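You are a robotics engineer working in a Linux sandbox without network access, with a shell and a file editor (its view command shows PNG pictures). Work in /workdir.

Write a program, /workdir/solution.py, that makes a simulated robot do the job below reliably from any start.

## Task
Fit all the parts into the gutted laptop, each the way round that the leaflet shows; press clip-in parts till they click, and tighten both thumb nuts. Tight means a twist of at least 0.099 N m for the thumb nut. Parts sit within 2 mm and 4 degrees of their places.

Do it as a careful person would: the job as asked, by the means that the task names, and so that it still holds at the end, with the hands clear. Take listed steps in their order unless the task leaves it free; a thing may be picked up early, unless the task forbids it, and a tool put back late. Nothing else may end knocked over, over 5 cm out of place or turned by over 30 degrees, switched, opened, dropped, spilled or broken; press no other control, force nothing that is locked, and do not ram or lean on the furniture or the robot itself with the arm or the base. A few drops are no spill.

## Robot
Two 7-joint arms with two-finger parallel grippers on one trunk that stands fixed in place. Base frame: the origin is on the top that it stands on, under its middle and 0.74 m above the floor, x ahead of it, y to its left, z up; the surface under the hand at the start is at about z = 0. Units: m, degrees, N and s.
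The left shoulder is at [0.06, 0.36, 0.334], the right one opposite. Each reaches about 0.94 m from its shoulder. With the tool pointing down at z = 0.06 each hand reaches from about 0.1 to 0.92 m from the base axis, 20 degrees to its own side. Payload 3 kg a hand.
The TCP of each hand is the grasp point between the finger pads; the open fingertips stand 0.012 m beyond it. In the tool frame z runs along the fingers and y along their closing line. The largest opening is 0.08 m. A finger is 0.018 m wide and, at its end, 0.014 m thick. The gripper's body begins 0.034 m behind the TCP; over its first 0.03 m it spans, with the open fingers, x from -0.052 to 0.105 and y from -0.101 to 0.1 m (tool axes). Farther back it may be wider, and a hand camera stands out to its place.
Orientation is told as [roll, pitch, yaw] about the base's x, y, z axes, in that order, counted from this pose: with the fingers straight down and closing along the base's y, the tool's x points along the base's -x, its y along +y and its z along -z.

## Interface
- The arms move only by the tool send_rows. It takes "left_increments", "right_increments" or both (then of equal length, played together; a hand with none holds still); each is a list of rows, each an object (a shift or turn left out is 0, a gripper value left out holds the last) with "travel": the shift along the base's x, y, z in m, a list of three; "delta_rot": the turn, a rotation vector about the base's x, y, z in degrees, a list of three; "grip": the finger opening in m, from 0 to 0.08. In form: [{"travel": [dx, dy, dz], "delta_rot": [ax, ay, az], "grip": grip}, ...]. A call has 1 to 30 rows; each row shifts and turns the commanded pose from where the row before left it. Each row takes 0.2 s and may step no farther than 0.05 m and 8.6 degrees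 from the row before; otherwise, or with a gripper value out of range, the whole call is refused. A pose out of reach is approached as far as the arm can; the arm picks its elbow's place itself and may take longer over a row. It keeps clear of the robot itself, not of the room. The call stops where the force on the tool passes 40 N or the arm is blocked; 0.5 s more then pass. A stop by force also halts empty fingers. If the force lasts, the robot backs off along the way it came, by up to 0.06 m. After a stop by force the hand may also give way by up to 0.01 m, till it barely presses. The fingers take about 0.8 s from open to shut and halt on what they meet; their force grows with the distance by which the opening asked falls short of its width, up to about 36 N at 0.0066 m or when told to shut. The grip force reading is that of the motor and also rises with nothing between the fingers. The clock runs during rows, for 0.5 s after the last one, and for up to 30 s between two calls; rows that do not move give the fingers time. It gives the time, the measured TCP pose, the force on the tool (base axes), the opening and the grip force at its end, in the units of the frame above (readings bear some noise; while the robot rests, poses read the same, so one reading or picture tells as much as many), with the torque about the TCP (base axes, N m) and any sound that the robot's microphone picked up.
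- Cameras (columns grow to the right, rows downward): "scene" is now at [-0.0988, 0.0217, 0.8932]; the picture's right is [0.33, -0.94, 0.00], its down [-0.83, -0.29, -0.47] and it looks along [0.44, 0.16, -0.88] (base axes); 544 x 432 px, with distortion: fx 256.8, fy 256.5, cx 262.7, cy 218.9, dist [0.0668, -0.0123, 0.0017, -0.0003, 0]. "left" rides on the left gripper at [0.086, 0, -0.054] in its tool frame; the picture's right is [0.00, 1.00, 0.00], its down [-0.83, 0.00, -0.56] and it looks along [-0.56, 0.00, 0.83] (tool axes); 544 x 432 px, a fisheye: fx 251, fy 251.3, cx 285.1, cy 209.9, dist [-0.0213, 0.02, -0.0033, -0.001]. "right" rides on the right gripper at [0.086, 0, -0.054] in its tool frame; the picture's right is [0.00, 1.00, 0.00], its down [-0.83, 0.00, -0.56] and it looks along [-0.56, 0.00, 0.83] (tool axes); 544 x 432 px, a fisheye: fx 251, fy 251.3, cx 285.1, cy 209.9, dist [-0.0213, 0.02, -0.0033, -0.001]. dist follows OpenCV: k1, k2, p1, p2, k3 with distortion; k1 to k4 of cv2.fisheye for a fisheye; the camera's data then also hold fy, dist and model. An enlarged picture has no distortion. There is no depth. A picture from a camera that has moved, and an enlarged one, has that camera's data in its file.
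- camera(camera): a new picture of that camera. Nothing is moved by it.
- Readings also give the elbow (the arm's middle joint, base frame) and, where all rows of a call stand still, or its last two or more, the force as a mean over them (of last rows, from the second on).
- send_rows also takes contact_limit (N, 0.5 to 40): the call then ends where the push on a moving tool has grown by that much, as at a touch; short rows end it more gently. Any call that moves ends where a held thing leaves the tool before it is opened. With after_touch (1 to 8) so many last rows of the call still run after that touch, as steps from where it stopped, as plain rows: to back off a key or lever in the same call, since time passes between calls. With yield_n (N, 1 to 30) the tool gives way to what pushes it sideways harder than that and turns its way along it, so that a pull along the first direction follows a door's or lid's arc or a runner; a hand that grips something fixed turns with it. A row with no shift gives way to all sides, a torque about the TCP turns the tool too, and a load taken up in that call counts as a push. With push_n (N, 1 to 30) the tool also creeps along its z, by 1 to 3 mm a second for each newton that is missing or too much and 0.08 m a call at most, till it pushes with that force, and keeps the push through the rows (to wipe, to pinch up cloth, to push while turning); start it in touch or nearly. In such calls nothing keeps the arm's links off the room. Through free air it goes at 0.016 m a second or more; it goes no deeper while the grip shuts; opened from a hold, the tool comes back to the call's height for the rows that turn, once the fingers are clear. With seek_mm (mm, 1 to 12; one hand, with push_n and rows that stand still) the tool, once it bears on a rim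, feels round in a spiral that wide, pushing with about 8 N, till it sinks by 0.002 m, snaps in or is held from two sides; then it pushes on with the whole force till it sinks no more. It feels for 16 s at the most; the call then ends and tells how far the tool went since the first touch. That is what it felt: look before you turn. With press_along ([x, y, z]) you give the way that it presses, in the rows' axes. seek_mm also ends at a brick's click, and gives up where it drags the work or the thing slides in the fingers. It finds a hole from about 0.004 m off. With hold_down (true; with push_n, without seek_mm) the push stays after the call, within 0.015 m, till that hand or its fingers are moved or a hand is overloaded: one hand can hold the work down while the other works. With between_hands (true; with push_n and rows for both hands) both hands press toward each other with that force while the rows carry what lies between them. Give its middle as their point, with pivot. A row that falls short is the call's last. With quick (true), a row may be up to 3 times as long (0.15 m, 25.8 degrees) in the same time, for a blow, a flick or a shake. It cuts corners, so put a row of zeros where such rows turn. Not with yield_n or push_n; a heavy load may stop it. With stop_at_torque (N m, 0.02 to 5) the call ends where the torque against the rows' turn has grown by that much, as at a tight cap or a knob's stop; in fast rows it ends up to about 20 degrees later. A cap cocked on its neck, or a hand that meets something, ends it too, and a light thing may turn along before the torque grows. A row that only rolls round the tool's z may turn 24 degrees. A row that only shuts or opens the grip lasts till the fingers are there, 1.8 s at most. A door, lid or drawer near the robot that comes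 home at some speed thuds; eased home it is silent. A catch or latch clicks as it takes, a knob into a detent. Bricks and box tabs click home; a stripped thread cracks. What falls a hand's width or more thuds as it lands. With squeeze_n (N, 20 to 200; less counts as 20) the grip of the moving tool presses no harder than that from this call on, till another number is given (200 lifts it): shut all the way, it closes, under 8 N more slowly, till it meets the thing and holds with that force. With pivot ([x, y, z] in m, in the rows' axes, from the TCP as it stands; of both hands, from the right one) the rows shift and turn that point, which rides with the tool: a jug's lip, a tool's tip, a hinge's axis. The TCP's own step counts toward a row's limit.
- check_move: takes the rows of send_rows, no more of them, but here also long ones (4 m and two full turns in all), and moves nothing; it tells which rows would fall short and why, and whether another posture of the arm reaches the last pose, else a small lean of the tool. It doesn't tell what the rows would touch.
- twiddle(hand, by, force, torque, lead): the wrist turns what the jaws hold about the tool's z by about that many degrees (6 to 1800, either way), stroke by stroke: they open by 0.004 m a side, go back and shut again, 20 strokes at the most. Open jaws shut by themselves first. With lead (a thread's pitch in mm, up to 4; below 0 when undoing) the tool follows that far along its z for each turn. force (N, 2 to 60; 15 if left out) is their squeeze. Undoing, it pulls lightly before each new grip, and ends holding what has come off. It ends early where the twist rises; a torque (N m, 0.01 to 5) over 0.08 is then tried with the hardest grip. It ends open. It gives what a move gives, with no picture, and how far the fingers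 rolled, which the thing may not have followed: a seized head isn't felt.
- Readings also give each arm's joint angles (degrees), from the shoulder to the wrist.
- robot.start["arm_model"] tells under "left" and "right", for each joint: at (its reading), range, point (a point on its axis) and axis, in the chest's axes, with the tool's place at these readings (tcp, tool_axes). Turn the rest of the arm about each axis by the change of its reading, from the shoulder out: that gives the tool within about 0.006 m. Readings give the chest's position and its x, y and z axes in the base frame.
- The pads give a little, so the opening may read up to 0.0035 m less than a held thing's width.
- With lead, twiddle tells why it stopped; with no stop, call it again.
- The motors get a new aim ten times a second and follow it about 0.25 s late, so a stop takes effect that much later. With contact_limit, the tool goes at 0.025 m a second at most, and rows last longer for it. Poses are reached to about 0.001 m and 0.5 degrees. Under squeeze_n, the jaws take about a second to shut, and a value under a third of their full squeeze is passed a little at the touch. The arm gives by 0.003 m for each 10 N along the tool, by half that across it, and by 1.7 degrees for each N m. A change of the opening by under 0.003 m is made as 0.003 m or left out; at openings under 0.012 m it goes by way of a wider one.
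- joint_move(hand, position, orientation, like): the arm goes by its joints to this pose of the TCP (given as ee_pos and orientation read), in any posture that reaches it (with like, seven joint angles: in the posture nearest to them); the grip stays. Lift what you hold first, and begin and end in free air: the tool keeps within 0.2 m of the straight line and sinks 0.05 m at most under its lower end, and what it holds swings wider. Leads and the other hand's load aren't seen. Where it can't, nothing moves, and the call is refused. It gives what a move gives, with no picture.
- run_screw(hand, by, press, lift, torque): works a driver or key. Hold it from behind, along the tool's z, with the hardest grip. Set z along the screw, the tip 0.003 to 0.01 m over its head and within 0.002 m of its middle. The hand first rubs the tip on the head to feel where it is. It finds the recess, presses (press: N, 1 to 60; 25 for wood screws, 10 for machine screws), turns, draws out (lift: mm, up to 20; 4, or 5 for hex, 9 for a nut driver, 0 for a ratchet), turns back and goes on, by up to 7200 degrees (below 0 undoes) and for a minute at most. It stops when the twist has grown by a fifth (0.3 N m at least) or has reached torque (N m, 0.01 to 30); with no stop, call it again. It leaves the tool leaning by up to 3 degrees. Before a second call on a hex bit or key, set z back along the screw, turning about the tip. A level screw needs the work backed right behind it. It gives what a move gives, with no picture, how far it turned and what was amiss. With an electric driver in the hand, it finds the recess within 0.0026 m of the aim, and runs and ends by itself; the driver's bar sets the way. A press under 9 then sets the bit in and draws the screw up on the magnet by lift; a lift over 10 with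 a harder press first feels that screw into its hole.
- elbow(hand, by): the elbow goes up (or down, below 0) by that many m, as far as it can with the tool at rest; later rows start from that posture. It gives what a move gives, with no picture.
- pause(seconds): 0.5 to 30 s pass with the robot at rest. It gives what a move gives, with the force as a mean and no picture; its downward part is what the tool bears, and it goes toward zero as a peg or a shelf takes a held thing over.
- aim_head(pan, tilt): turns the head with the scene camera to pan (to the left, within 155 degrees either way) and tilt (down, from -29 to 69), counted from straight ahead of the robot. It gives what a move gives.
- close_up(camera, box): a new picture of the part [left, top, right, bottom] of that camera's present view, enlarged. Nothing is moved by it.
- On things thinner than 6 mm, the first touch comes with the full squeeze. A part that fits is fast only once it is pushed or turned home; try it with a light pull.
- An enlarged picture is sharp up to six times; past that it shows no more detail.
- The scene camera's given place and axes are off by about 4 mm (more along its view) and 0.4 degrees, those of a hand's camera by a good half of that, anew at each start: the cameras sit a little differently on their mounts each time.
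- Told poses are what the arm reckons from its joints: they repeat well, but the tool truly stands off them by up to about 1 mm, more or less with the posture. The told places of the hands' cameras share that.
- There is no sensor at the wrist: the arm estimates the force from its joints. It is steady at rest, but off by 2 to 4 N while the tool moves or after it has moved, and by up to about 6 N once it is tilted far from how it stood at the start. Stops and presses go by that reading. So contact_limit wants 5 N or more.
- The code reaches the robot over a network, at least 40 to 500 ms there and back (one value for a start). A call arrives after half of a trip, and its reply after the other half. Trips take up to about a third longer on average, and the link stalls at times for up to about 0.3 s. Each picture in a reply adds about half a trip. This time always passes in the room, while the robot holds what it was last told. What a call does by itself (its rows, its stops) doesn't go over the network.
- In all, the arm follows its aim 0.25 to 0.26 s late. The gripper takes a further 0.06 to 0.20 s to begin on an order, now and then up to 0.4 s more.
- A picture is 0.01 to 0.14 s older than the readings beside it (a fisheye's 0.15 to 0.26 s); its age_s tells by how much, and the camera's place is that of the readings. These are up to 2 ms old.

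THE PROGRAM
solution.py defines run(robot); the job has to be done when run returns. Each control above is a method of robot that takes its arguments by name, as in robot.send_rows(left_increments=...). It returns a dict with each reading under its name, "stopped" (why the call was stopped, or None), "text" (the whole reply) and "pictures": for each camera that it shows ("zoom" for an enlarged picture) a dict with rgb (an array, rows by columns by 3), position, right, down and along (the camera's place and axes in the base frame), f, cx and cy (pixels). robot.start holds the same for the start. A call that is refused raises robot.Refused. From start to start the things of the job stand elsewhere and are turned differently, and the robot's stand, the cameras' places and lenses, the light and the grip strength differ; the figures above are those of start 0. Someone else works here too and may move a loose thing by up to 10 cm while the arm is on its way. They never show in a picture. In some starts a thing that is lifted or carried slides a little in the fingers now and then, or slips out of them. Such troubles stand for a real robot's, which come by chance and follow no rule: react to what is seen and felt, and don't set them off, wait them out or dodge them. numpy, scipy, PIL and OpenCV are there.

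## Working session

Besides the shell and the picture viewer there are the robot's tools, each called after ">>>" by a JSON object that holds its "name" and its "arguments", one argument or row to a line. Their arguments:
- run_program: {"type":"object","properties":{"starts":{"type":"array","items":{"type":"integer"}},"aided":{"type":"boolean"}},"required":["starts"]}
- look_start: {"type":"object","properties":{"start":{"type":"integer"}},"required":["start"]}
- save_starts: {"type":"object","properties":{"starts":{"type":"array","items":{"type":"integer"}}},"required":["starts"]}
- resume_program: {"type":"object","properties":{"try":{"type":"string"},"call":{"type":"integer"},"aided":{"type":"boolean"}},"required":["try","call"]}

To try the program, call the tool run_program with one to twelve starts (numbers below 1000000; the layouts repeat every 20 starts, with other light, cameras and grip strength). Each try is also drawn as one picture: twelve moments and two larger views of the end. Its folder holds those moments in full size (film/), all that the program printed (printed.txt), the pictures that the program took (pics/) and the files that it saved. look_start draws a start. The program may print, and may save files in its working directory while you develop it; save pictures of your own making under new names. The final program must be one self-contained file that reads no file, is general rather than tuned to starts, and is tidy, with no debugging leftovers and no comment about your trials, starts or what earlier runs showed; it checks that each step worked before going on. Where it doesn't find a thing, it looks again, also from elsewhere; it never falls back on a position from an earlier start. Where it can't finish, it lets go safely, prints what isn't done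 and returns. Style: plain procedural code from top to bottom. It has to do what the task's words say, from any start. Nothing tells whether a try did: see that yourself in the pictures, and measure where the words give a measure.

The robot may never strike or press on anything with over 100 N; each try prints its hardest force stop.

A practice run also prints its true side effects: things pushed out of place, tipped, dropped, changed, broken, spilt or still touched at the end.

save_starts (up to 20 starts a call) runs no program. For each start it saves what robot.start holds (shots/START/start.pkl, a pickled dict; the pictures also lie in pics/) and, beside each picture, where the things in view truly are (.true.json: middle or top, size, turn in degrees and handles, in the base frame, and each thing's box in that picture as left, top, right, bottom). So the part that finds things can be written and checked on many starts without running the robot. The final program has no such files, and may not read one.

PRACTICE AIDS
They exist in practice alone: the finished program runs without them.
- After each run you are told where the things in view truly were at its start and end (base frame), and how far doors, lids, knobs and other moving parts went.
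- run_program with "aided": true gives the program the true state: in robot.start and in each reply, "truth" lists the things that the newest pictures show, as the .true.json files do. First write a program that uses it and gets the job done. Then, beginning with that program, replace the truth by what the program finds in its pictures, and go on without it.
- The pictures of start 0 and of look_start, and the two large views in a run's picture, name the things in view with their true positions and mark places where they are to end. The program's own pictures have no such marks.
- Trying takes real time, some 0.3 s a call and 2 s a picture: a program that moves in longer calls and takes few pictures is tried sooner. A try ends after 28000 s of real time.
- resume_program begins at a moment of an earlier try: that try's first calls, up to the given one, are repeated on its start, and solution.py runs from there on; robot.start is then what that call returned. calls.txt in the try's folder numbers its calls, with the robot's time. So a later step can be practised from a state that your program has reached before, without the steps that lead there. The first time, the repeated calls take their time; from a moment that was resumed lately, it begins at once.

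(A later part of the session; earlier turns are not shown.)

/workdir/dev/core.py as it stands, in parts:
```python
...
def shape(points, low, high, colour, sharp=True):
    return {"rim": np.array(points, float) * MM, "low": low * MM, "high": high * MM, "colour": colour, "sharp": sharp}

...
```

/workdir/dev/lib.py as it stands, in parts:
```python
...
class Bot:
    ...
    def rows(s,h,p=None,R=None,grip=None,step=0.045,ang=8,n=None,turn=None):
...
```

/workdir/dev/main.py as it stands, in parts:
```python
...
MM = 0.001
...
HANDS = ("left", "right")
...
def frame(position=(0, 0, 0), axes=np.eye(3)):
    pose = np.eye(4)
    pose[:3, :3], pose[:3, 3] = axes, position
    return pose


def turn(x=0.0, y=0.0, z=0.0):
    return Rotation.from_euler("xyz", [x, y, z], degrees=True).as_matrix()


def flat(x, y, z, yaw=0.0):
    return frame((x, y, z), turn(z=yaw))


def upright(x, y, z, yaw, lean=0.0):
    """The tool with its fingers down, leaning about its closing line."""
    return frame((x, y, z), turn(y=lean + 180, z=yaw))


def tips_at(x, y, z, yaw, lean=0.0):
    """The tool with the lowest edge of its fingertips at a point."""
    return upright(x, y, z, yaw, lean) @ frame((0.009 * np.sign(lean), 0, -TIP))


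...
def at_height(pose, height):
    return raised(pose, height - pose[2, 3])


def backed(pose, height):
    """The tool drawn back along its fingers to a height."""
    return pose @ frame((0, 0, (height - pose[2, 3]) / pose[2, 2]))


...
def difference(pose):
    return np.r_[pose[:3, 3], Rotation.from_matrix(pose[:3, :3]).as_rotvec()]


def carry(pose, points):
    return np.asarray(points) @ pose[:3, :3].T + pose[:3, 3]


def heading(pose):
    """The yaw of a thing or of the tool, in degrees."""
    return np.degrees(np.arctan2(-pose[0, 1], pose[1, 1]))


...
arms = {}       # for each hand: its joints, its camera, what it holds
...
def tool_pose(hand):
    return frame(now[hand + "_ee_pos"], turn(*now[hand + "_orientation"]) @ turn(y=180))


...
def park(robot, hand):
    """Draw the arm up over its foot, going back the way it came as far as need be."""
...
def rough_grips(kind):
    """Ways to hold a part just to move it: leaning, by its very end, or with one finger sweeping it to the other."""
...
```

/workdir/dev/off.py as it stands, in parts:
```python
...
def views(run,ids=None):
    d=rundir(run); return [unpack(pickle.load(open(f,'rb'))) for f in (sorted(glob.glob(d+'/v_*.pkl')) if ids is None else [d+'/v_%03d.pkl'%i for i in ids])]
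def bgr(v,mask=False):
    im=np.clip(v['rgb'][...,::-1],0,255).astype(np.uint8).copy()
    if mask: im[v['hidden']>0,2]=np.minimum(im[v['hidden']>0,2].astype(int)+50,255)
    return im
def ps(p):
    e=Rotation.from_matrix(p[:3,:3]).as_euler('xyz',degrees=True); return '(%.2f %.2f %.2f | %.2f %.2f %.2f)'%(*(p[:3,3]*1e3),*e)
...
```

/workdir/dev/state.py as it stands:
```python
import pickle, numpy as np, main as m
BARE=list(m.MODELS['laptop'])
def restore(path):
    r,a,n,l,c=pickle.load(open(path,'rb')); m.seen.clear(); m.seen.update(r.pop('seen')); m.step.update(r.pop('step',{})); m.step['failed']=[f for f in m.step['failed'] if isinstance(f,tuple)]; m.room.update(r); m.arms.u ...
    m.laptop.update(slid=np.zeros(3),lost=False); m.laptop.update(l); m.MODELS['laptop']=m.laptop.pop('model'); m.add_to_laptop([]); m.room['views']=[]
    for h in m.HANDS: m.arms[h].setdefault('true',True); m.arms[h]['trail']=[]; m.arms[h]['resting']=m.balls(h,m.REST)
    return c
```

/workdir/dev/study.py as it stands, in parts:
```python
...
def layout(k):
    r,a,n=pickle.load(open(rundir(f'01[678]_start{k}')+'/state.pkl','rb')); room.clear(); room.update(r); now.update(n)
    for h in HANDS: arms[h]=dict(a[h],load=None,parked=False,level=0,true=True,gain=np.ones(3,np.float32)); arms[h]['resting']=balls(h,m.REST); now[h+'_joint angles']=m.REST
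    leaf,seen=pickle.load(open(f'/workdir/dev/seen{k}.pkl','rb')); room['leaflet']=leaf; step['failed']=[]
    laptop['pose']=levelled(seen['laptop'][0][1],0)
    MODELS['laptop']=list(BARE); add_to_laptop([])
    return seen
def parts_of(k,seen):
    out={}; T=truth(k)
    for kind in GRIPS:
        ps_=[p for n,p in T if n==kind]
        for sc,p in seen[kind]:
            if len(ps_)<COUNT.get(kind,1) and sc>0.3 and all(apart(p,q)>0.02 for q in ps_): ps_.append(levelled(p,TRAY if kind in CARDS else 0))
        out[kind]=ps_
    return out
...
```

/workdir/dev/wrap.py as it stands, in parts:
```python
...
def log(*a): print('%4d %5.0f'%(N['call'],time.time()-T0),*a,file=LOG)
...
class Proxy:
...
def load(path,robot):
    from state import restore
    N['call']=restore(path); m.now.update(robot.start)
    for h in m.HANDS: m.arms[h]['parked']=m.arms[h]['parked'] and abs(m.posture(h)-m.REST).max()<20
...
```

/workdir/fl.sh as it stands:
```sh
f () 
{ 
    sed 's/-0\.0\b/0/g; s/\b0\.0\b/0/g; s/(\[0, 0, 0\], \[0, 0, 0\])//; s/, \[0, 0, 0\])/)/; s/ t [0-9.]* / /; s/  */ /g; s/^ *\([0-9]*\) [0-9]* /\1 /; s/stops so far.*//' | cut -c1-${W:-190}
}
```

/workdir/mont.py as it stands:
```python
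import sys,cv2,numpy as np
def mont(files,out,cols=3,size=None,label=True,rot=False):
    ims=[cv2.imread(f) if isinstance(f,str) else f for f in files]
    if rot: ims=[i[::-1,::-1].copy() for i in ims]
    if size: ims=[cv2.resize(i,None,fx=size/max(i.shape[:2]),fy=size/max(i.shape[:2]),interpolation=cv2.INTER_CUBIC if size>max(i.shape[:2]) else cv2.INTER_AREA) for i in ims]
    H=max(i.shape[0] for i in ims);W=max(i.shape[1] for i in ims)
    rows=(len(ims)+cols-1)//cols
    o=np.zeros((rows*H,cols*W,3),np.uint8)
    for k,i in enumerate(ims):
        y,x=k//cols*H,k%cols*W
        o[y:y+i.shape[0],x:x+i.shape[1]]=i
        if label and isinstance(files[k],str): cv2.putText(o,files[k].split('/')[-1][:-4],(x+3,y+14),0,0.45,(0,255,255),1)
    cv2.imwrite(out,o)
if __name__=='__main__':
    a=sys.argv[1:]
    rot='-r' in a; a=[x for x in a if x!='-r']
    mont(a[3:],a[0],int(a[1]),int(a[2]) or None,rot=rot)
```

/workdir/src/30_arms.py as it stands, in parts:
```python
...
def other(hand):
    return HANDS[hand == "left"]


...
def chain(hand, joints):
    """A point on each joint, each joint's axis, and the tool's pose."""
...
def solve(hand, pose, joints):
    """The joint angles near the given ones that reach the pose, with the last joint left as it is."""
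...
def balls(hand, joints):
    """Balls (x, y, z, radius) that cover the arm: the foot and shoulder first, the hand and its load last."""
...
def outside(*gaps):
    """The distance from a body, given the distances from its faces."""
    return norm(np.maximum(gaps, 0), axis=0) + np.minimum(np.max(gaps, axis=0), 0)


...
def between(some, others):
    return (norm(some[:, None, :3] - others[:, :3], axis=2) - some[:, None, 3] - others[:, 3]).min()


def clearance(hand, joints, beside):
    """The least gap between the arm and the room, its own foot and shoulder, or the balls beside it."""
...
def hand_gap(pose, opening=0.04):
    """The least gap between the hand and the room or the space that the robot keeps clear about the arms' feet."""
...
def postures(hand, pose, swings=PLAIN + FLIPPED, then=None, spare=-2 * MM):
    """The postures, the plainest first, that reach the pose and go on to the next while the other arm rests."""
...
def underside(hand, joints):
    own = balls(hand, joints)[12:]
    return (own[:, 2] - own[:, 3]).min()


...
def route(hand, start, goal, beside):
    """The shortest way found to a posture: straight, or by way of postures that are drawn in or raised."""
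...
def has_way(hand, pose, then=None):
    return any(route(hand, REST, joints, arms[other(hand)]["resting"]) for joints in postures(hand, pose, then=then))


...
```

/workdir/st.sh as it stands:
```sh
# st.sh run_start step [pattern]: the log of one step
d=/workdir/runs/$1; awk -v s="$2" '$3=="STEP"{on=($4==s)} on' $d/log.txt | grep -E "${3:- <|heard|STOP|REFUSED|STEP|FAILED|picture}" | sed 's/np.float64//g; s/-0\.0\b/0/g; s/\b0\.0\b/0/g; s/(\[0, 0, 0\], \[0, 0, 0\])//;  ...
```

```bash
cd /workdir/dev && cat > t_j1.py <<'EOF'
from study import *
import collections
for k,kind,idx in ((13,'charging jack',0),(15,'charging jack',0),(2,'thumb nut',None)):
    seen=layout(k); PP=parts_of(k,seen)
    for part in PP[kind]:
        print(k,kind,ps(part),'room',{a:round(room[a],3) for a in ('front','left','right','back')})
        if k==2 and part[0,3]>0.2: continue
        c=collections.Counter(); rows=[]
        for g in rough_grips(kind):
            tool=part@g['tool']; gap=hand_gap(tool,g['opening'])
            c['all']+=1
            if gap<=-0.02: continue
            for h in HANDS:
                best=None
                for sp in (0,-0.005,-0.01,-0.02):
                    q=next(postures(h,backed(tool,CRUISE),then=tool,spare=sp),None)
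                    if q is not None: best=sp; break
                if best is not None: rows.append((-min(best,gap),g['cost'],h,round(gap*1e3),round(np.degrees(np.arcsin(g['tool'][2,0]))),round(heading(tool)),np.round(q).astype(int),tool))
        rows.sort(key=lambda r:r[:2]); print(c,len(rows))
        for r in rows[:6]: print(round(r[0]*1e3),*r[1:-1],has_way(r[2],backed(r[-1],CRUISE),r[-1]))
EOF
python t_j1.py; grep -n "jack" /workdir/runs/050_start15/log.txt | head; cd /workdir; W=220 sh st.sh 050_start15 14 '<' | head -20
```

```text
13 charging jack (-34.00 77.00 0.00 | 0.00 0.00 153.00) room {'front': np.float64(-0.096), 'left': np.float64(0.876), 'right': np.float64(-0.88), 'back': np.float64(0.672)}
Counter({'all': 1344}) 59
10 4.5 left -10 -15 -57 [160  17 -28 152 143 -11 -67] False
10 5.55 left -10 -33 -132 [  80   -2   26  172  142   25 -167] False
10 7.0 left -8 -15 -42 [156  17 -24 153 144 -14 -53] False
10 8.3 left -9 -33 -147 [   4   15   91  169  129   14 -182] False
10 8.3 right -9 -33 -147 [  30   45   57  129  -16   46 -115] False
10 8.8 left -9 38 33 [ -1  25  86 169 129  12 -15] False
15 charging jack (-62.00 90.00 0.00 | 0.00 0.00 42.00) room {'front': np.float64(-0.156), 'left': np.float64(0.828), 'right': np.float64(-0.908), 'back': np.float64(0.612)}
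Counter({'all': 1344}) 151
0 3.5 left 1 -15 -48 [158  17 -20 152 143 -15 -52] False
0 5.5 left 0 15 42 [134   4  -3 163 133   3  40] False
0 5.5 left 0 -15 -138 [ 134    4   -3  163  133    3 -140] False
0 6.1 right 35 46 117 [148  62 -52  88  30  97 -30] False
0 6.85 right 38 46 117 [148  63 -52  87  30  97 -30] False
0 6.85 right 31 46 117 [149  62 -51  89  30  96 -31] False
2 thumb nut (132.00 273.00 0.00 | 0.00 0.00 -169.00) room {'front': np.float64(-0.06), 'left': np.float64(0.816), 'right': np.float64(-0.928), 'back': np.float64(0.724)}
Counter({'all': 1728}) 116
5 8.6 left -5 46 -79 [-35 -23 109 165  15  56 -26] False
6 8.6 left -6 46 -19 [ -4   7  39 165  10  55   8] False
6 8.6 right -6 46 -19 [  6  76  65 112 -31  41  97] False
7 7.3 right -7 -33 101 [ 51  38  25 130 -13 -13 -21] False
8 7.3 right -8 -33 161 [ 19  58  56 115 -23  33 -80] False
10 3.3 right -9 -33 131 [ 26  50  48 124 -24   8 -50] False
2 thumb nut (513.00 163.00 0.00 | 0.00 0.00 -116.00) room {'front': np.float64(-0.06), 'left': np.float64(0.816), 'right': np.float64(-0.928), 'back': np.float64(0.724)}
2006:1321  1834 STEP 14 charging jack
2015:1327  1839 <locate 4.4s ('charging jack', '(-61.41 89.18 -1.18 | -0.00 0.00 42.16)')
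2084:1380  1890 <locate 4.9s ('charging jack', '(381.92 -308.66 -1.17 | 0.00 -0.00 -15.08)')
2181:1447  1932 <fit_part 97.6s charging jack
1327 <locate ('charging jack', '(-61.41 89.18 -1.18 | -0.00 0.00 42.16)')
1327 <best_plan None
1327 <best_plan (7.4, 'right', 42, '(1.22 4.57 17.05 | -180.00 -38.00 -105.00)', False, 33)
1331 <clear_place (383.00 -306.00 -1.20 | 0.00 0.00 0.00)
1355 <pick (0.75 -0.15 -0.27 | 0.03 0.22 -0.16)
1372 <lay_down 
1380 <locate ('charging jack', '(381.92 -308.66 -1.17 | 0.00 -0.00 -15.08)')
1380 <best_plan (0.8, 'left', -15, '(-2.00 0.00 17.20 | 180.00 0.00 180.00)', True, 26)
1401 <pick (0.29 0.23 -0.16 | 0.09 -0.44 0.04)
1423 <set_in 1.5
1430 <inspect (0.42 -0.15 1.75 | 0.12 0.24 -0.27)
1430 <best_plan (0, 'left', -91, '(-0.00 0.00 24.00 | 180.00 0.00 180.00)', None, 0)
1436 <come_down ('left', '(352.22 46.62 34.13 | -179.94 0.04 88.67)')
1446 <push 33.6
1447 <press True
1447 <fit_part charging jack
```

```bash
cd /workdir; . ./fl.sh; sed -n 2006,2075p runs/050_start15/log.txt | grep -v fit | W=150 f | head -50; ls runs/050_start15 | grep -v "^v_\|^ck_"; ls runs/050_start15/film
```

```text
1321 STEP 14 charging jack
1322 send l ([0, 0, 16.7]) (386.6 147.7 70.1) [0, -0.1, -90.5] F [2.6, -1.2, -0.7] gap 0 gf 25.2 
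1323 join l 1.0 (295.8 360.0 646.5) [0.1, -0.2, -45.0] F [3.0, -2.1, -0.9] gap 0 gf 24.4 
1324 join r 3.0 (-55.5 -195.9 483.4) [-0.2, -0.1, 45.4] F [1.4, 1.2, 0.9] gap 0 gf 25.1 
1325 join r 4.0 (-140.1 -76.2 341.4) [-0.3, 0, 45.3] F [0.5, 0.7, -0.1] gap 0 gf 25.0 
1326 join r 5.0 (-176.3 -24.4 200.0) [-0.3, 0, 45.3] F [-0.1, 1.1, 0.2] gap 0 gf 24.7 
1327 picture 212 right [-0.065 0.089 0.002] 0.16
1327 <locate 4.4s ('charging jack', '(-61.41 89.18 -1.18 | -0.00 0.00 42.16)')
1327 <best_plan 0.0s None
1327 <best_plan 14.5s (7.4, 'right', 42, '(1.22 4.57 17.05 | -180.00 -38.00 -105.00)', False, 33)
1328 join r 3.0 (-127.5 -68.0 341.7) [0, -0.8, 43.1] F [-0.4, 2.1, -0.6] gap 0 gf 25.1 
1329 join r 1.0 (-40.9 -186.4 483.0) [0, -0.1, 41.5] F [-0.6, 1.5, -1.8] gap 0 gf 25.0 
1330 join r 0 (393.1 -306.1 360.2) [0.2, -0.1, 9.4] F [0.7, 1.6, -0.3] gap 0 gf 25.1 
1331 picture 213 right [ 0.38 -0.308 0. ] 0.3
1331 <clear_place 6.1s (383.00 -306.00 -1.20 | 0.00 0.00 0.00)
1332 join r 4.0 (-109.4 -252.6 483.4) [-0.1, 0.1, 177.8] F [0.4, 1.4, -0.2] gap 0 gf 24.5 
1333 join r 5.0 (-108.0 179.7 149.8) [0.2, 37.9, 117.4] F [0.8, -0.2, -0.6] gap 0 gf 24.6 
1334 joint_move REFUSED it found no way there; nothing moved
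1334 join r 5.0 (-109.5 180.5 114.6) [0.2, 38.0, 117.4] F [0.4, -0.5, 0.8] gap 0 gf 25.8 
1335 joint_move REFUSED it found no way there; nothing moved
1335 join r 4.0 (-109.3 179.9 96.9) [0.3, 38.0, 117.4] F [0.8, -0.3, 0.8] gap 0 gf 25.2 
1336 joint_move REFUSED it found no way there; nothing moved
1336 join r 4.0 (-107.7 179.3 87.7) [0.3, 38.1, 117.4] F [1.0, -1.1, 0.3] gap 0 gf 24.7 
1337 joint_move REFUSED it found no way there; nothing moved
1337 join r 4.0 (-97.4 159.5 80.5) [0.3, 38.0, 117.4] F [0, 0.4, 0.2] gap 0 gf 24.7 
1338 send r (-96.8 158.8 80.1) [0.2, 38.1, 117.4] F [0.9, 0.8, -0.1] gap 0.0524 gf 0.1 
1339 picture 214 right [-0.062 0.089 0.006] 0.024528261927914352
1340 join r 3.0 (-83.0 131.8 70.3) [0.2, 38.0, 116.9] F [-0.4, 1.3, -0.1] gap 0.0524 gf 0 
1341 send r ([10.0, -19.7, -28.2], [0.1, -0.1, 0.1]) (-72.9 111.3 41.9) [-0.1, 37.8, 116.8] F [0, 1.1, -2.0] gap 0.0524 gf 0 
1342 send r ([2.7, -5.0, -9.8]) (-70.2 107.3 32.2) [-0.1, 37.8, 116.8] F [1.2, 1.4, 0.3] gap 0.0524 gf 0 
1343 picture 215 right [-0.062 0.089 0.006] 0.024528261927914352
1344 send r (-70.2 107.2 32.2) [-0.1, 37.8, 116.8] F [1.2, 1.4, 0.2] gap 0.0324 gf 0 
1345 send r ([5.3, -10.6, -3.5]) (-65.6 96.3 28.2) [-0.1, 37.8, 116.8] F [1.6, 0.9, -0.3] gap 0.0324 gf 0 
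1346 send r ([1.6, -1.9, -3.5]) (-64.4 94.4 24.8) [-0.1, 37.8, 116.8] F [0.8, 1.1, 0.6] gap 0.0324 gf 0.1 
1347 send r ([0.7, -0.3, -3.5]) (-63.1 94.2 21.7) [-0.1, 37.8, 116.7] F [-0.1, 0.1, 0.6] gap 0.0324 gf 0.1 
1348 send r ([-0.4, -0.2, -3.5]) (-62.9 94.4 17.6) [-0.1, 37.8, 116.7] F [0.9, 0.5, 0.7] gap 0.0324 gf 0.1 
1349 send r ([-0.5, -0.3, -1.2]) (-63.9 93.6 16.7) [-0.1, 37.8, 116.7] F [2.3, 1.3, 0.3] gap 0.0324 gf 0 
1350 send r ([0.3, 0.3, -0.5]) (-64.0 94.3 15.8) [-0.1, 37.8, 116.7] F [1.3, 0.8, -0.5] gap 0.0324 gf 0 
1351 send r (-64.0 94.3 15.8) [-0.1, 37.8, 116.7] F [1.3, 0.9, -0.4] gap 0.0223 gf 0.1 
1352 send r (-64.0 94.3 15.7) [-0.1, 37.8, 116.7] F [1.2, 0.9, -0.5] gap 0.0184 gf 0.1 
1353 send r (-63.9 94.3 15.7) [-0.1, 37.8, 116.7] F [1.3, 1.0, -0.4] gap 0.0171 gf 32.0 
1354 send r ([-4.2, 8.3, 12.0]) (-67.6 102.4 27.8) [-0.1, 37.8, 116.8] F [1.1, 0.5, -0.7] gap 0.0171 gf 31.9 
1355 send r ([-14.8, 29.2, 42.2]) (-83.1 131.4 70.4) [-0.1, 37.8, 116.8] F [2.3, -0.1, -0.4] gap 0.0171 gf 31.6 
1355 <pick 12.9s (0.75 -0.15 -0.27 | 0.03 0.22 -0.16)
1355 CHECKPOINT picked14 call 1355
1356 join r 3.0 (-105.7 -247.4 483.4) [-0.1, 0.1, 171.7] F [-0.5, 1.2, -0.2] gap 0.0171 gf 32.1 
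1357 join r 2.0 (13.7 -164.4 484.0) [-0.3, 0.1, 161.7] F [-0.9, -0.5, -0.2] gap 0.0171 gf 32.0 
1358 join r 1.0 (51.1 -76.4 379.6) [18.3, -0.7, 146.9] F [0.2, 0, -0.5] gap 0.0171 gf 32.7 
1359 join r 1.0 (126.3 -37.1 277.0) [33.3, 4.5, 127.5] F [-0.1, 0, -0.1] gap 0.0171 gf 32.5 
1360 join r 1.0 (164.2 -65.9 225.1) [42.6, 11.7, 118.3] F [0.7, -0.6, -0.5] gap 0.0171 gf 32.0 
calls.txt
film
film.png
log.txt
pics
printed.txt
solution.py
00_0s.png
01_63s.png
02_149s.png
03_292s.png
04_559s.png
05_763s.png
06_1047s.png
07_1288s.png
08_1786s.png
09_2547s.png
10_2825s.png
11_3191s.png
```

```bash
cd /workdir/dev; cat off.py | head -70; cd ..;  W=170 sh st.sh 050_start13 14 'picture|<|REFUSED|STOP' | head -30
```

```text
import sys,glob,pickle,json,time; sys.path[:0]=['/workdir/dev','/workdir']
import main as m
from main import *
from mont import mont
np.set_printoptions(suppress=True,linewidth=200)
def unpack(d):
    d=dict(d); d['rgb']=cv2.imdecode(d.pop('jpg'),1)[...,::-1].astype(np.float32)/0.85; d['hidden']=cv2.imdecode(d.pop('hid'),0); return d
def rundir(run): return sorted(glob.glob(f'/workdir/runs/{run}'))[-1]
def views(run,ids=None):
    d=rundir(run); return [unpack(pickle.load(open(f,'rb'))) for f in (sorted(glob.glob(d+'/v_*.pkl')) if ids is None else [d+'/v_%03d.pkl'%i for i in ids])]
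def bgr(v,mask=False):
    im=np.clip(v['rgb'][...,::-1],0,255).astype(np.uint8).copy()
    if mask: im[v['hidden']>0,2]=np.minimum(im[v['hidden']>0,2].astype(int)+50,255)
    return im
def ps(p):
    e=Rotation.from_matrix(p[:3,:3]).as_euler('xyz',degrees=True); return '(%.2f %.2f %.2f | %.2f %.2f %.2f)'%(*(p[:3,3]*1e3),*e)
NAMES={'gutted laptop':'laptop','laptop speaker':'speaker','slim hard disk':'hard disk','flat battery pack':'battery'}
def truth(k):
    out=[]
    for f in glob.glob(f'/workdir/shots/{k}/pics/*.true.json'):
        for t in json.load(open(f))['things']:
            n=NAMES.get(t['name'],t['name']); p=flat(*t['centre'][:2],t['foot_top_z'][0],t['yaw'])
            if n=='heat sink': p=p@flat(.0505,-.008,0)
            if not any(a==n and apart(b,p)<0.003 for a,b in out): out.append((n,p))
    return out
def setup(run,ids=None):
    r,a,n=pickle.load(open(rundir(run)+'/state.pkl','rb')); room.clear(); room.update(r); arms.update(a); now.update(n)
    room['views']=V=views(run,ids)
    for v in V: v['maps']={}
    return V
def overlay(model,pose,v,col=(255,0,255),im=None):
    pts=visible_edges(model,edge_points(model),pose,v)[0]; im=bgr(v,1) if im is None else im
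    for p in project(v,carry(pose,pts)): cv2.circle(im,tuple((p*16).astype(int)),8,col,-1,cv2.LINE_AA,4)
    return im
CARDS=('processor','solid state stick','wifi card','ram module','coin cell')
COUNT={'ram module':2,'speaker':2,'hinge cover':2,'thumb nut':2}
from state import restore, BARE
def ck(path): return restore('/workdir/runs/'+path+'.pkl')
def seat_of(n): return flat(*np.array(STEPS[n][1:])*MM)
def show_fit(model,pose,v,scale=2,span=0.4):
    """edge points: green found, red missed"""
    pts,normal,step,sc=visible_edges(model,edge_points(model),pose,v)
    px=project(v,carry(pose,pts)); tg,clear=find_edges(v,px,normal,step,np.maximum(span*MM,2/sc)*sc)
    miss=((px-tg)*normal).sum(1)/sc; im=cv2.resize(bgr(v,1),None,fx=scale,fy=scale,interpolation=cv2.INTER_CUBIC)
    for p,c,mi,s in zip(px,clear,miss,sc):
        ok=c*(abs(mi)<max(0.25*MM,1/s)); cv2.circle(im,tuple((((p+.5)*scale-.5)*16).astype(int)),20,(0,int(255*ok),int(255*(1-ok))),-1,cv2.LINE_AA,4)
    return im
def P(x,y,z,a,b,c): return frame(np.array([x,y,z])*MM,turn(a,b,c))
PAL=[(0,0,255),(0,128,255),(0,200,200),(0,200,0),(200,200,0),(255,0,0),(255,0,255),(128,0,128),(0,0,0),(90,90,90),(0,80,140),(140,80,0),(80,140,0),(150,150,255),(255,150,150)]
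def scatter(x,y,c=None,xl=None,yl=None,size=(480,400)):
    im=np.full((size[1],size[0],3),255,np.uint8); xl=xl or (min(x),max(x)); yl=yl or (min(y),max(y))
    X=lambda v:int(35+(v-xl[0])/(xl[1]-xl[0])*(size[0]-45)); Y=lambda v:int(size[1]-20-(v-yl[0])/(yl[1]-yl[0])*(size[1]-30))
    for v in np.linspace(*xl,7): cv2.line(im,(X(v),0),(X(v),size[1]-20),(220,)*3); cv2.putText(im,'%.3g'%v,(X(v)-12,size[1]-5),0,.4,(0,0,0))
    for v in np.linspace(*yl,7): cv2.line(im,(35,Y(v)),(size[0],Y(v)),(220,)*3); cv2.putText(im,'%.3g'%v,(0,Y(v)+4),0,.4,(0,0,0))
    for i,(a,b) in enumerate(zip(x,y)): cv2.circle(im,(X(a),Y(b)),2,PAL[int(c[i])%15] if c is not None else (0,0,0),-1)
    return im
1322 picture 213 right [-0.041 0.077 0. ] 0.16
1322 <locate ('charging jack', '(-33.22 77.49 -0.37 | 0.02 0.00 153.75)')
1322 <best_plan None
1322 <best_plan (9.3, 'right', 154, '(3.34 -3.34 17.05 | 180.00 -38.00 135.00)', False, 34)
1324 picture 214 right [ 0.38 -0.28 0. ] 0.3
1324 <clear_place (383.00 -278.00 -0.40 | 0.00 0.00 0.00)
1327 joint_move REFUSED it found no way there; nothing moved
1327 joint_move REFUSED it found no way there; nothing moved
1328 joint_move REFUSED it found no way there; nothing moved
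1328 joint_move REFUSED it found no way there; nothing moved
1328 joint_move REFUSED it found no way there; nothing moved
1329 joint_move REFUSED it found no way there; nothing moved
1329 joint_move REFUSED it found no way there; nothing moved
1329 joint_move REFUSED it found no way there; nothing moved
1332 joint_move REFUSED it found no way there; nothing moved
1332 joint_move REFUSED it found no way there; nothing moved
1333 joint_move REFUSED it found no way there; nothing moved
1334 joint_move REFUSED it found no way there; nothing moved
1333 <pick TROUBLE the right hand has no clear way to its aim
1333 <fit_part TROUBLE the right hand has no clear way to its aim
1338 picture 215 right [-0.032 0.077 0.001] 0.16
1338 <locate ('charging jack', '(-33.14 77.31 -0.38 | 0.02 0.00 153.74)')
1338 <best_plan None
1338 <best_plan (8.9, 'right', 154, '(3.34 -3.34 17.05 | 180.00 -38.00 135.00)', False, 34)
1340 picture 216 right [ 0.38 -0.28 0. ] 0.3
1340 <clear_place (383.00 -278.00 -0.40 | 0.00 0.00 0.00)
1343 joint_move REFUSED it found no way there; nothing moved
1343 joint_move REFUSED it found no way there; nothing moved
1344 joint_move REFUSED it found no way there; nothing moved
1344 joint_move REFUSED it found no way there; nothing moved
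```

```bash
cd /workdir/dev; python - <<'EOF'
from off import *
a=bgr(views('050_start13',[213])[0]); b=bgr(views('050_start15',[212])[0])
h=520
im=np.hstack([cv2.resize(x,(int(x.shape[1]*h/x.shape[0]),h)) for x in (a,b)]); cv2.imwrite('/tmp/a.png',im); print(im.shape)
EOF
```

```text
(520, 1040, 3)
```

View /tmp/a.png

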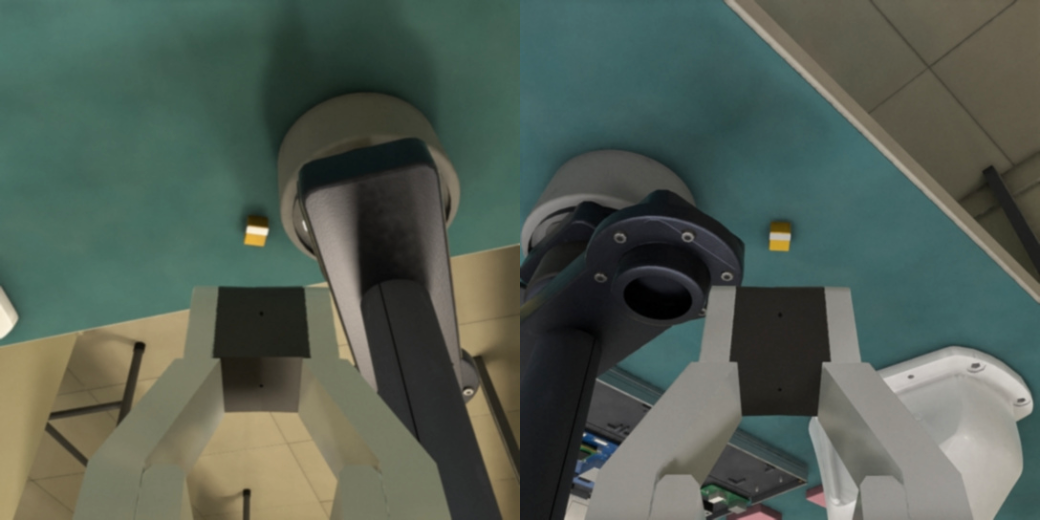

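View /workdir/runs/050_start13/film/09_2547s.png

```text
The path /workdir/runs/050_start13/film/09_2547s.png does not exist. Please provide a valid path.
```

```bash
cd /workdir/dev && cat > t_j2.py <<'EOF'
from study import *
from scipy.optimize import minimize
def gaps(points):
    x, y, z = points.T
    return {'pole':np.hypot(x + 0.2 * z - 0.005, y) - 0.035,'pfoot':outside(np.hypot(x, y) - 0.058, z - 0.042),'bar':outside(np.abs(x + 0.026) - 0.098, np.abs(y) - 0.029, np.abs(z - 0.096) - 0.013),'bench':outside(x - room["front"] + 0.14, z - 0.25)}
def parts(hand,q):
    own=balls(hand,q); G={k:(g-own[6:,3]) for k,g in gaps(own[6:,:3]).items()}
    s=' '.join('%s %.0f(%d)'%(k,g.min()*1e3,g.argmin()+6) for k,g in G.items() if g.min()<0.02)
    B={'foot':between(own[12:],own[:3])-0.02,'sh':between(own[12:],own[3:6])-0.012,'other':between(own[6:],arms[other(hand)]['resting'])-0.02}
    return s+' '+' '.join('%s %.0f'%(k,g*1e3) for k,g in B.items() if g<0.02)
if __name__=='__main__':
  k=int(sys.argv[1]); seen=layout(k); part=parts_of(k,seen)['charging jack'][0]
  rows=[]
  for yaw in range(0,360,10):
    for lean in (-37,-33,-24,-15,0,15,28,38,46):
        for roll in (-12,0,12):
            tool=flat(*part[:2,3],0.003,0)@tips_at(4*MM*np.sign(lean),0,0,0,0)
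            tool=flat(*part[:2,3],0.003,yaw)@frame(axes=turn(x=roll))@tips_at(2*MM*np.sign(lean),0,0,0,lean)
            g=hand_gap(tool,0.03); low=(carry(tool,HAND_BALLS[:,:3])[:,2]-HAND_BALLS[:,3])[:9].min()
            if g<-0.006 or low<-0.003: continue
            for h in HANDS:
                for q in postures(h,tool,spare=-0.012):
                    rows.append((min(g,clearance(h,q,arms[other(h)]['resting'])),yaw,lean,roll,h,q,g))
  rows.sort(key=lambda r:-r[0])
  for h in HANDS:
    for roll0 in (True,False):
      for r in [r for r in rows if r[4]==h and (r[3]==0)==roll0][:6]: print('%.0f'%(r[0]*1e3),*r[1:5],np.round(r[5]).astype(int),'hand %.0f'%(r[6]*1e3),parts(r[4],r[5]))
EOF
(python t_j2.py 13 > /tmp/a13.txt & python t_j2.py 15 > /tmp/a15.txt; wait); cat /tmp/a13.txt; echo; cat /tmp/a15.txt
```

```text
3 290 -15 0 left [112  25  12 170  37 -29  18] hand 3 pole 3(21) pfoot 11(22) bar 3(21) foot 11 sh 9
2 300 -24 0 left [151  30 -17 172  31 -30  48] hand 2 pole 12(21) pfoot 17(23) bar 2(14) foot 10 sh 7
-4 310 -33 0 left [156  36  -9 164  65 -31  39] hand -1 pfoot 14(23) bar -1(14) bench 16(12) foot -4 sh 10
-4 240 -33 0 left [ 146   17  -32  164  162   33 -164] hand -4 pole 4(12) pfoot -4(24) bar 12(18) 
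5 270 -15 12 left [156  27 -25 171  24 -20  19] hand 5 pole 5(22) pfoot 6(24) bar 6(22) 
5 270 -15 12 left [140  26  -6 168  46 -23  -1] hand 5 pole 5(22) pfoot 6(24) bar 6(22) foot 19 sh 17
3 280 -15 12 left [155  26 -18 167  49 -15   9] hand 3 pole 4(22) pfoot 11(24) bar 3(21) 
2 260 -15 12 left [126  27   5 169  42 -30 -11] hand 2 pole 8(22) pfoot 2(24) bar 7(22) foot 8 sh 9
2 260 -15 12 left [147  27 -19 172  22 -26   9] hand 2 pole 8(22) pfoot 2(24) bar 7(22) 
-1 250 -33 -12 left [ 114   14   -8  164  155   34 -154] hand -1 pole 13(10) pfoot -1(24) bar 20(22) 
9 110 46 0 right [ 75  48  31 107 -25  81  12] hand 12 pole 9(11) other 12
5 270 -33 0 right [  53   48   46  119  -31   65 -148] hand 8 pole 5(13) pfoot 10(24) other 18
4 260 -33 0 right [  45   53   52  120  -34   65 -138] hand 4 pole 7(13) pfoot 5(24) other 7
4 280 -33 0 right [  62   44   39  119  -29   65 -158] hand 12 pole 4(13) pfoot 16(24) 
1 100 46 0 right [ 64  53  41 106 -27  83  22] hand 12 pole 12(19) pfoot 19(23) other 1
0 250 -33 0 right [  62   39   33  123   -9   54 -148] hand 0 pole 6(13) pfoot 0(24) other 2
14 290 -33 -12 right [  50   53   50  117  -36   70 -168] hand 16 pole 14(13) other 19
13 120 38 12 right [ 61  50  43 112 -33  76   2] hand 14 pole 14(19) bar 20(19) other 13
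11 300 -33 -12 right [  59   47   43  116  -33   69 -178] hand 14 pole 11(13) pfoot 19(23) bar 18(14) 
7 110 38 12 right [ 52  56  50 112 -35  77  12] hand 7 pole 7(19) bar 14(19) other 11
7 280 -33 -12 right [  70   39   28  120  -10   60 -178] hand 12 pole 10(10) pfoot 16(24) other 7
7 280 -33 -12 right [  43   58   56  117  -39   70 -158] hand 12 pole 17(13) pfoot 16(24) other 7

11 290 -15 0 left [123  24   9 170  39 -27  24] hand 16 bar 16(21) foot 13 sh 11
5 300 -15 0 left [134  23   0 169  42 -22  34] hand 5 bar 5(14) sh 16
5 300 -15 0 left [160  29 -28 146 161  -4 -86] hand 5 pole 11(12) bar 5(14) 
5 300 -15 0 left [151  24 -20 172  20 -19  54] hand 5 bar 5(14) 
5 290 -15 0 left [161  28 -29 148 161  -1 -96] hand 16 pole 5(12) bar 16(21) 
1 260 0 0 left [114  17   0 170   0  -6  14] hand 1 pole 1(28) pfoot 8(18) bar 9(22) 
19 270 -15 12 left [154  26 -13 167  48 -19   5] hand 19 bar 19(22) 
18 260 -15 12 left [158  27 -22 171  23 -23  15] hand 19 bar 19(22) 
12 290 -15 12 left [159  34 -25 139 161 -15 -96] hand 12 bar 12(21) bench 13(13) 
12 290 -15 12 left [155  33 -17 142 144 -16 -76] hand 12 bar 12(21) bench 12(10) 
12 260 -15 12 left [139  26  -1 169  45 -27  -5] hand 19 bar 19(22) foot 13 sh 12
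11 260 0 12 left [161  21 -32 167  16   1  15] hand 11 pole 14(18) pfoot 20(22) bar 11(22) 
21 120 46 0 right [154  62 -50 102  31  85 -35] hand 33  
19 270 -33 0 right [  55   52   48  115  -32   67 -145] hand 28 pole 19(13) 
15 260 -33 0 right [  48   57   53  116  -35   66 -135] hand 24 pole 16(13) other 15
14 100 38 0 right [ 64  51  43 110 -29  74  25] hand 17 pole 17(19) bar 18(19) other 14
12 90 38 0 right [ 55  56  49 110 -32  74  35] hand 17 pole 19(19) bar 17(19) other 12
7 110 46 0 right [ 75  52  35 101 -27  85  15] hand 33 pole 7(11) other 8
21 250 -33 12 right [  58   51   45  114  -28   67 -125] hand 22  
18 290 -33 -12 right [  52   57   52  112  -37   73 -165] hand 36  other 18
17 100 46 -12 right [152  65 -52  99  36  91 -15] hand 29 pole 17(11) 
14 300 -33 -12 right [  60   51   46  112  -34   72 -175] hand 31 pole 14(10) other 16
11 280 -33 -12 right [  45   62   57  114  -40   72 -155] hand 32  other 11
11 80 38 -12 right [ 65  51  40 109 -25  74  45] hand 20  other 11
```

```bash
cd /workdir/dev && cat > t_j3.py <<'EOF'
from t_j2 import *
k=int(sys.argv[1]); seen=layout(k); part=parts_of(k,seen)['charging jack'][0]
h='right'
for yaw,lean in ((110,46),(270,-33),(280,-33),(290,-33),(100,38),(110,38),(120,38),(280,-24),(290,-24)):
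    tool=flat(*part[:2,3],0.002,yaw)@tips_at(2*MM*np.sign(lean),0,0,0,lean)
    Q=list(postures(h,tool,spare=-0.012))
    for q in Q[:2]:
        s='%d %d %s'%(yaw,lean,np.round(q).astype(int))
        for name,p in (('at',tool),('back40',backed(tool,0.04)),('back70',backed(tool,0.07)),('up40',at_height(tool,0.04)),('up70',at_height(tool,0.07)),('fw5',frame((0.05,0,0))@backed(tool,.04)),('fw10',frame((0.1,0,0))@backed(tool,.04)),('fw10r',frame((0.1,-.03,0))@backed(tool,.04))):
            j=solve(h,p,q); s+=' | %s %s'%(name,'-' if j is None else '%.0f/%.0f'%(clearance(h,j,arms[other(h)]['resting'])*1e3,hand_gap(p,0.03)*1e3))
        print(s)
EOF
python t_j3.py 13; python t_j3.py 15
```

```text
110 46 [ 75  48  31 106 -25  81  12] | at 9/12 | back40 -13/34 | back70 -42/35 | up40 -3/12 | up70 -20/12 | fw5 -28/14 | fw10 -41/-15 | fw10r -15/1
270 -33 [  53   48   46  119  -31   65 -148] | at 5/8 | back40 -2/22 | back70 -27/34 | up40 5/8 | up70 -8/22 | fw5 -28/22 | fw10 -36/23 | fw10r -14/5
280 -33 [  62   44   39  119  -29   65 -158] | at 4/12 | back40 5/27 | back70 -25/48 | up40 3/12 | up70 3/24 | fw5 -15/18 | fw10 -33/25 | fw10r -11/-1
100 38 [ 62  47  40 114 -28  72  22] | at -6/-6 | back40 -8/11 | back70 -43/34 | up40 -6/-6 | up70 -10/-6 | fw5 -15/20 | fw10 -35/5 | fw10r -18/2
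110 38 [ 73  43  31 114 -26  70  12] | at -5/-5 | back40 -3/12 | back70 -31/34 | up40 -5/-5 | up70 -5/-5 | fw5 -12/18 | fw10 -22/17 | fw10r -4/-4
110 46 [ 75  52  35 101 -27  84  15] | at 7/33 | back40 -7/54 | back70 -28/36 | up40 0/31 | up70 -17/29 | fw5 -30/26 | fw10 -36/-7 | fw10r -17/7
110 46 [145  57 -43 101  29  85 -25] | at -12/33 | back40 -7/54 | back70 1/36 | up40 -18/31 | up70 -26/29 | fw5 -42/26 | fw10 -90/-7 | fw10r -85/7
270 -33 [  55   52   48  115  -33   67 -145] | at 19/28 | back40 -1/42 | back70 -34/40 | up40 11/28 | up70 -5/36 | fw5 -22/25 | fw10 -42/12 | fw10r -22/6
280 -33 [  63   47   42  114  -30   67 -155] | at 4/32 | back40 -1/46 | back70 -31/56 | up40 5/32 | up70 -5/39 | fw5 -8/35 | fw10 -33/17 | fw10r -14/2
100 38 [ 64  51  43 109 -30  74  25] | at 15/17 | back40 -11/31 | back70 -44/52 | up40 -0/14 | up70 -17/12 | fw5 -20/25 | fw10 -36/4 | fw10r -17/5
110 38 [ 73  47  34 110 -27  73  15] | at -0/15 | back40 -2/31 | back70 -27/51 | up40 -0/13 | up70 -8/11 | fw5 -21/26 | fw10 -22/19 | fw10r 1/1
120 38 [155  56 -49 110  32  74 -35] | at 4/15 | back40 6/31 | back70 9/52 | up40 -1/14 | up70 -8/12 | fw5 -40/28 | fw10 -80/25 | fw10r -88/-5
```

```bash
cd /workdir/dev && cat > t_j4.py <<'EOF'
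from t_j2 import *
k=int(sys.argv[1]); seen=layout(k); part=parts_of(k,seen)['charging jack'][0]
h='right'; beside=arms['left']['resting']
def worst(a,b): return min(clearance(h,a+s*(b-a),beside) for s in np.linspace(0,1,12))
for yaw,lean in ((110,46),(280,-33),(290,-33),(270,-33)):
    tool=flat(*part[:2,3],0.002,yaw)@tips_at(2*MM*np.sign(lean),0,0,0,lean)
    q=next(postures(h,tool,spare=-0.012),None)
    if q is None: continue
    hov=solve(h,backed(tool,0.035),q); print(yaw,lean,'hover %.0f'%(clearance(h,hov,beside)*1e3),parts(h,hov))
    rows=[]
    for x,y,z,dy,le in itertools.product((part[0,3],0.02),(0.1,0.12,0.14,0.16),(0.06,0.1,0.16),(0,-20,-40),(0,0.5)):
        j=solve(h,upright(x,y,z,yaw+dy,le*lean),q)
        if j is None or clearance(h,j,beside)<0: continue
        w=worst(hov,j)
        if w<-0.006: continue
        for x2,y2 in ((0.2,0.1),(0.25,0.05)):
            j2=solve(h,upright(x2,y2,max(z,0.1),yaw+dy,0),j)
            if j2 is not None: rows.append((min(w,worst(j,j2)),w,worst(j,j2),x,y,z,dy,le,x2,clearance(h,j,beside)))
    rows.sort(key=lambda r:-r[0]-0.1*r[2])
    for r in rows[:5]: print('   ',np.round(np.array(r)*[1e3,1e3,1e3,1e3,1e3,1e3,1,1,1e3,1e3],1))
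EOF
(python t_j4.py 13 > /tmp/a13.txt & python t_j4.py 15 > /tmp/a15.txt; wait); cat /tmp/a13.txt; echo; cat /tmp/a15.txt
```

```text
110 46 hover -8 pole 13(11) other -8
280 -33 hover 11 pole 13(10) other 11
270 -33 hover 2 pole 17(13) other 2

110 46 hover -3 pole 12(11) other -3
280 -33 hover 4 pole 12(10) other 4
270 -33 hover 5  other 5
```

```bash
cd /workdir/dev && cat > t_j5.py <<'EOF'
from t_j2 import *
k=int(sys.argv[1]); seen=layout(k); part=parts_of(k,seen)['charging jack'][0]
def thread(hand,start,goal,beside,least,tries=1500,seed=0):
    random=np.random.default_rng(seed); low,high=arms[hand]['range'].T
    trees=[([start],[-1]),([goal],[-1])]
    def extend(tree,target,most):
        nodes,parents=tree; k=norm(np.array(nodes)-target,axis=1).argmin(); at=nodes[k]; far=norm(target-at); n=int(far/5)+1
        for i in range(1,min(n,most)+1):
            j=at+(target-at)*i/n
            if clearance(hand,j,beside)<least or underside(hand,j)<0.02 or (j<low+3).any() or (j>high-3).any(): return False
            nodes.append(j); parents.append(k); k=len(nodes)-1
        return n<=most
    for t in range(tries):
        a,b=trees[t%2],trees[1-t%2]; n=len(a[0])
        extend(a,a[0][random.integers(n)]+random.normal(0,25,7),8)
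        if len(a[0])>n and extend(b,a[0][-1],999):
            out=[]
            for nodes,parents in trees:
                k=len(nodes)-1; p=[]
                while k>=0: p.append(nodes[k]); k=parents[k]
                out.append(p)
            return t,out[0][::-1]+out[1]
    return tries,None
for h,yaw,lean,hz in (('right',280,-33,0.035),('right',110,46,0.025),('left',290,-15,0.035),('left',300,-24,0.035),('left',300,-15,0.035)):
    beside=arms[other(h)]['resting']
    tool=flat(*part[:2,3],0.002,yaw)@tips_at(2*MM*np.sign(lean),0,0,0,lean)
    for q in list(postures(h,tool,spare=-0.004))[:3]:
        hov=solve(h,backed(tool,hz),q)
        if hov is None: continue
        c=clearance(h,hov,beside); print(h,yaw,lean,np.round(hov).astype(int),'hover %.0f'%(c*1e3),parts(h,hov))
        if c<-0.002: continue
        t=time.time(); n,way=thread(h,m.REST,hov,beside,min(0,c-MM)); print('   ',n,way and len(way),'%.1fs'%(time.time()-t), 'plain',bool(route(h,m.REST,hov,beside)))
        if way and h=='right':
            for j in way[::-3][:12]: print('       ',np.round(j).astype(int),np.round(chain(h,j)[2][:3,3]*1e3),parts(h,j))
EOF
(python t_j5.py 13 > /tmp/a13.txt & python t_j5.py 15 > /tmp/a15.txt; wait); cat /tmp/a13.txt; echo; cat /tmp/a15.txt
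```

```text
right 280 -33 [  61   44   42  117  -28   68 -158] hover 11 pole 13(10) other 11
    1500 None 2.5s plain False
right 110 46 [ 75  48  32 105 -25  83  12] hover 3 pole 11(11) other 3
    1500 None 2.5s plain False

right 280 -33 [  62   47   44  113  -30   70 -155] hover 4 pole 12(10) other 4
    1435 86 2.5s plain False
        [  62   47   44  113  -30   70 -155] [-64. 103.  35.] pole 12(10) other 4
        [  58   49   53  112  -30   73 -154] [-110.  101.   70.] pole 3(10) other 0
        [  51   52   55  116  -29   77 -155] [-70.  59.  58.] pole 19(13) pfoot 11(24) bar 18(21) other 13
        [  43   60   60  117  -29   72 -157] [-92.  65.  52.] pole 18(13) other 11
        [  37   65   65  120  -32   71 -161] [-98.  55.  62.] pole 9(13) bar 12(21) other 7
        [  36   75   69  121  -30   66 -163] [-161.   50.   77.] pole 0(13) bar 8(22) 
        [  32   79   71  120  -33   64 -158] [-158.   75.   88.] pole 9(13) other 2
        [  25   79   68  122  -35   64 -152] [-98.  76.  63.] pfoot 9(18) other 4
        [  18   79   67  120  -27   70 -149] [-32.  80.  66.] pfoot 3(24) 
        [  13   74   68  120  -29   81 -145] [36. 51. 79.] pfoot 18(24) bar 9(22) 
        [  11   72   68  118  -33   90 -141] [93. 35. 76.] bar 9(23) 
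        [   7   61   65  110  -32   94 -145] [218.  53. 101.]  
right 110 46 [ 75  52  35 100 -27  86  15] hover 3 pole 9(11) other 3
    1500 None 2.5s plain False
left 290 -15 [130  19   5 172  42 -23  24] hover 7 bar 20(21) foot 19 sh 7
    933 135 1.7s plain True
left 300 -15 [145  18  -8 171  45 -17  34] hover 9 bar 9(14) sh 14
    352 129 0.7s plain True
```

```bash
cd /workdir; grep CHECKPOINT runs/050_start13/log.txt | sed -n '1p;28,30p'; cat dev/state.py; cat > solution.py <<'EOF'
import sys; sys.path.insert(0,'/workdir/dev')
from wrap import *
from main import *
def run(robot):
    raw=robot; robot=Proxy(robot); load('/workdir/runs/050_start13/ck_ready.pkl',robot)
    for h in HANDS: arms[h]['parked']=False; arms[h].setdefault('trail',[]); park(robot,h)
    shown=0
    for h in HANDS:
        for lean in (-37,-33,-24,-15,0,15,28,38,46):
            s=''
            for yaw in range(0,360,10):
                tool=flat(-0.034,0.077,0.002,yaw)@tips_at(2*MM*np.sign(lean),0,0,0,lean)
                g=hand_gap(tool,0.03)
                if g<-0.012: continue
                t0=tool_pose(h); row={'travel':(tool[:3,3]-t0[:3,3]).tolist(),'delta_rot':np.degrees(difference(tool@inv(t0))[3:]).tolist()}
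                r=raw.check_move(**{h+'_increments':[row]})
                txt=r['text']; log(h,lean,yaw,txt)
                if shown<2: print(txt); shown+=1
                s+=' %d(%.0f)%s'%(yaw,g*1e3,'+' if 'nother posture' in txt and 'o other posture' not in txt else '?')
            print(h,lean,s)
EOF
```

```text
 115   282 CHECKPOINT ready call 115
1121  1081 CHECKPOINT done11 call 1121
1150  1097 CHECKPOINT picked12 call 1150
1200  1135 CHECKPOINT done12 call 1200
import pickle, numpy as np, main as m
BARE=list(m.MODELS['laptop'])
def restore(path):
    r,a,n,l,c=pickle.load(open(path,'rb')); m.seen.clear(); m.seen.update(r.pop('seen')); m.step.update(r.pop('step',{})); m.step['failed']=[f for f in m.step['failed'] if isinstance(f,tuple)]; m.room.update(r); m.arms.update(a); m.now.update(n)
    m.laptop.update(slid=np.zeros(3),lost=False); m.laptop.update(l); m.MODELS['laptop']=m.laptop.pop('model'); m.add_to_laptop([]); m.room['views']=[]
    for h in m.HANDS: m.arms[h].setdefault('true',True); m.arms[h]['trail']=[]; m.arms[h]['resting']=m.balls(h,m.REST)
    return c
```

>>> {"name": "resume_program", "arguments": {
  "try": "050_start13",
  "call": 115
}}

```text
start 13: the program ran to its end; ended at 214 s after 135 calls; force stops 0; side effects: none; picture: runs/054_start13/film.png
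truly, at the start (base frame, m): gutted laptop middle [0.285, 0.26, 0.009], turned -90.0 degrees; main board middle [0.124, 0.599, 0.016], turned 142.0 degrees; heat sink middle [0.354, 0.567, 0.009], turned -100.0 degrees; cooling fan middle [0.348, 0.776, 0.005], turned 142.0 degrees; port board middle [0.4, -0.081, 0.005], turned -16.0 degrees; laptop speaker middle [0.45, 0.033, 0.005], turned -60.0 degrees; laptop speaker middle [0.556, -0.127, 0.005], turned -150.0 degrees; processor middle [0.245, -0.059, 0.015], turned -86.0 degrees; ram module middle [0.234, 0.014, 0.016], turned -86.0 degrees; ram module middle [0.296, 0.019, 0.016], turned -86.0 degrees; solid state stick middle [0.305, -0.079, 0.016], turned -86.0 degrees; wifi card middle [0.25, -0.119, 0.016], turned -86.0 degrees; coin cell middle [0.306, -0.151, 0.016], turned -86.0 degrees; thumb nut middle [0.058, -0.123, 0.005], turned -68.0 degrees; charging jack middle [-0.034, 0.077, 0.006], turned 153.0 degrees; hinge cover middle [0.43, 0.247, 0.005], turned 71.0 degrees
truly, at the end (base frame, m): gutted laptop middle [0.285, 0.26, 0.009], turned -90.0 degrees; main board middle [0.124, 0.599, 0.016], turned 142.0 degrees; heat sink middle [0.354, 0.567, 0.009], turned -100.0 degrees; cooling fan middle [0.348, 0.776, 0.005], turned 142.0 degrees; port board middle [0.4, -0.081, 0.005], turned -16.0 degrees; laptop speaker middle [0.45, 0.033, 0.005], turned -60.0 degrees; laptop speaker middle [0.556, -0.127, 0.005], turned -150.0 degrees; processor middle [0.245, -0.059, 0.015], turned -86.0 degrees; ram module middle [0.234, 0.014, 0.016], turned -86.0 degrees; ram module middle [0.296, 0.019, 0.016], turned -86.0 degrees; solid state stick middle [0.305, -0.079, 0.016], turned -86.0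 degrees; wifi card middle [0.25, -0.119, 0.016], turned -86.0 degrees; coin cell middle [0.306, -0.151, 0.016], turned -86.0 degrees; thumb nut middle [0.058, -0.123, 0.005], turned -68.0 degrees; charging jack middle [-0.034, 0.077, 0.006], turned 153.0 degrees; hinge cover middle [0.43, 0.247, 0.005], turned 71.0 degrees
```

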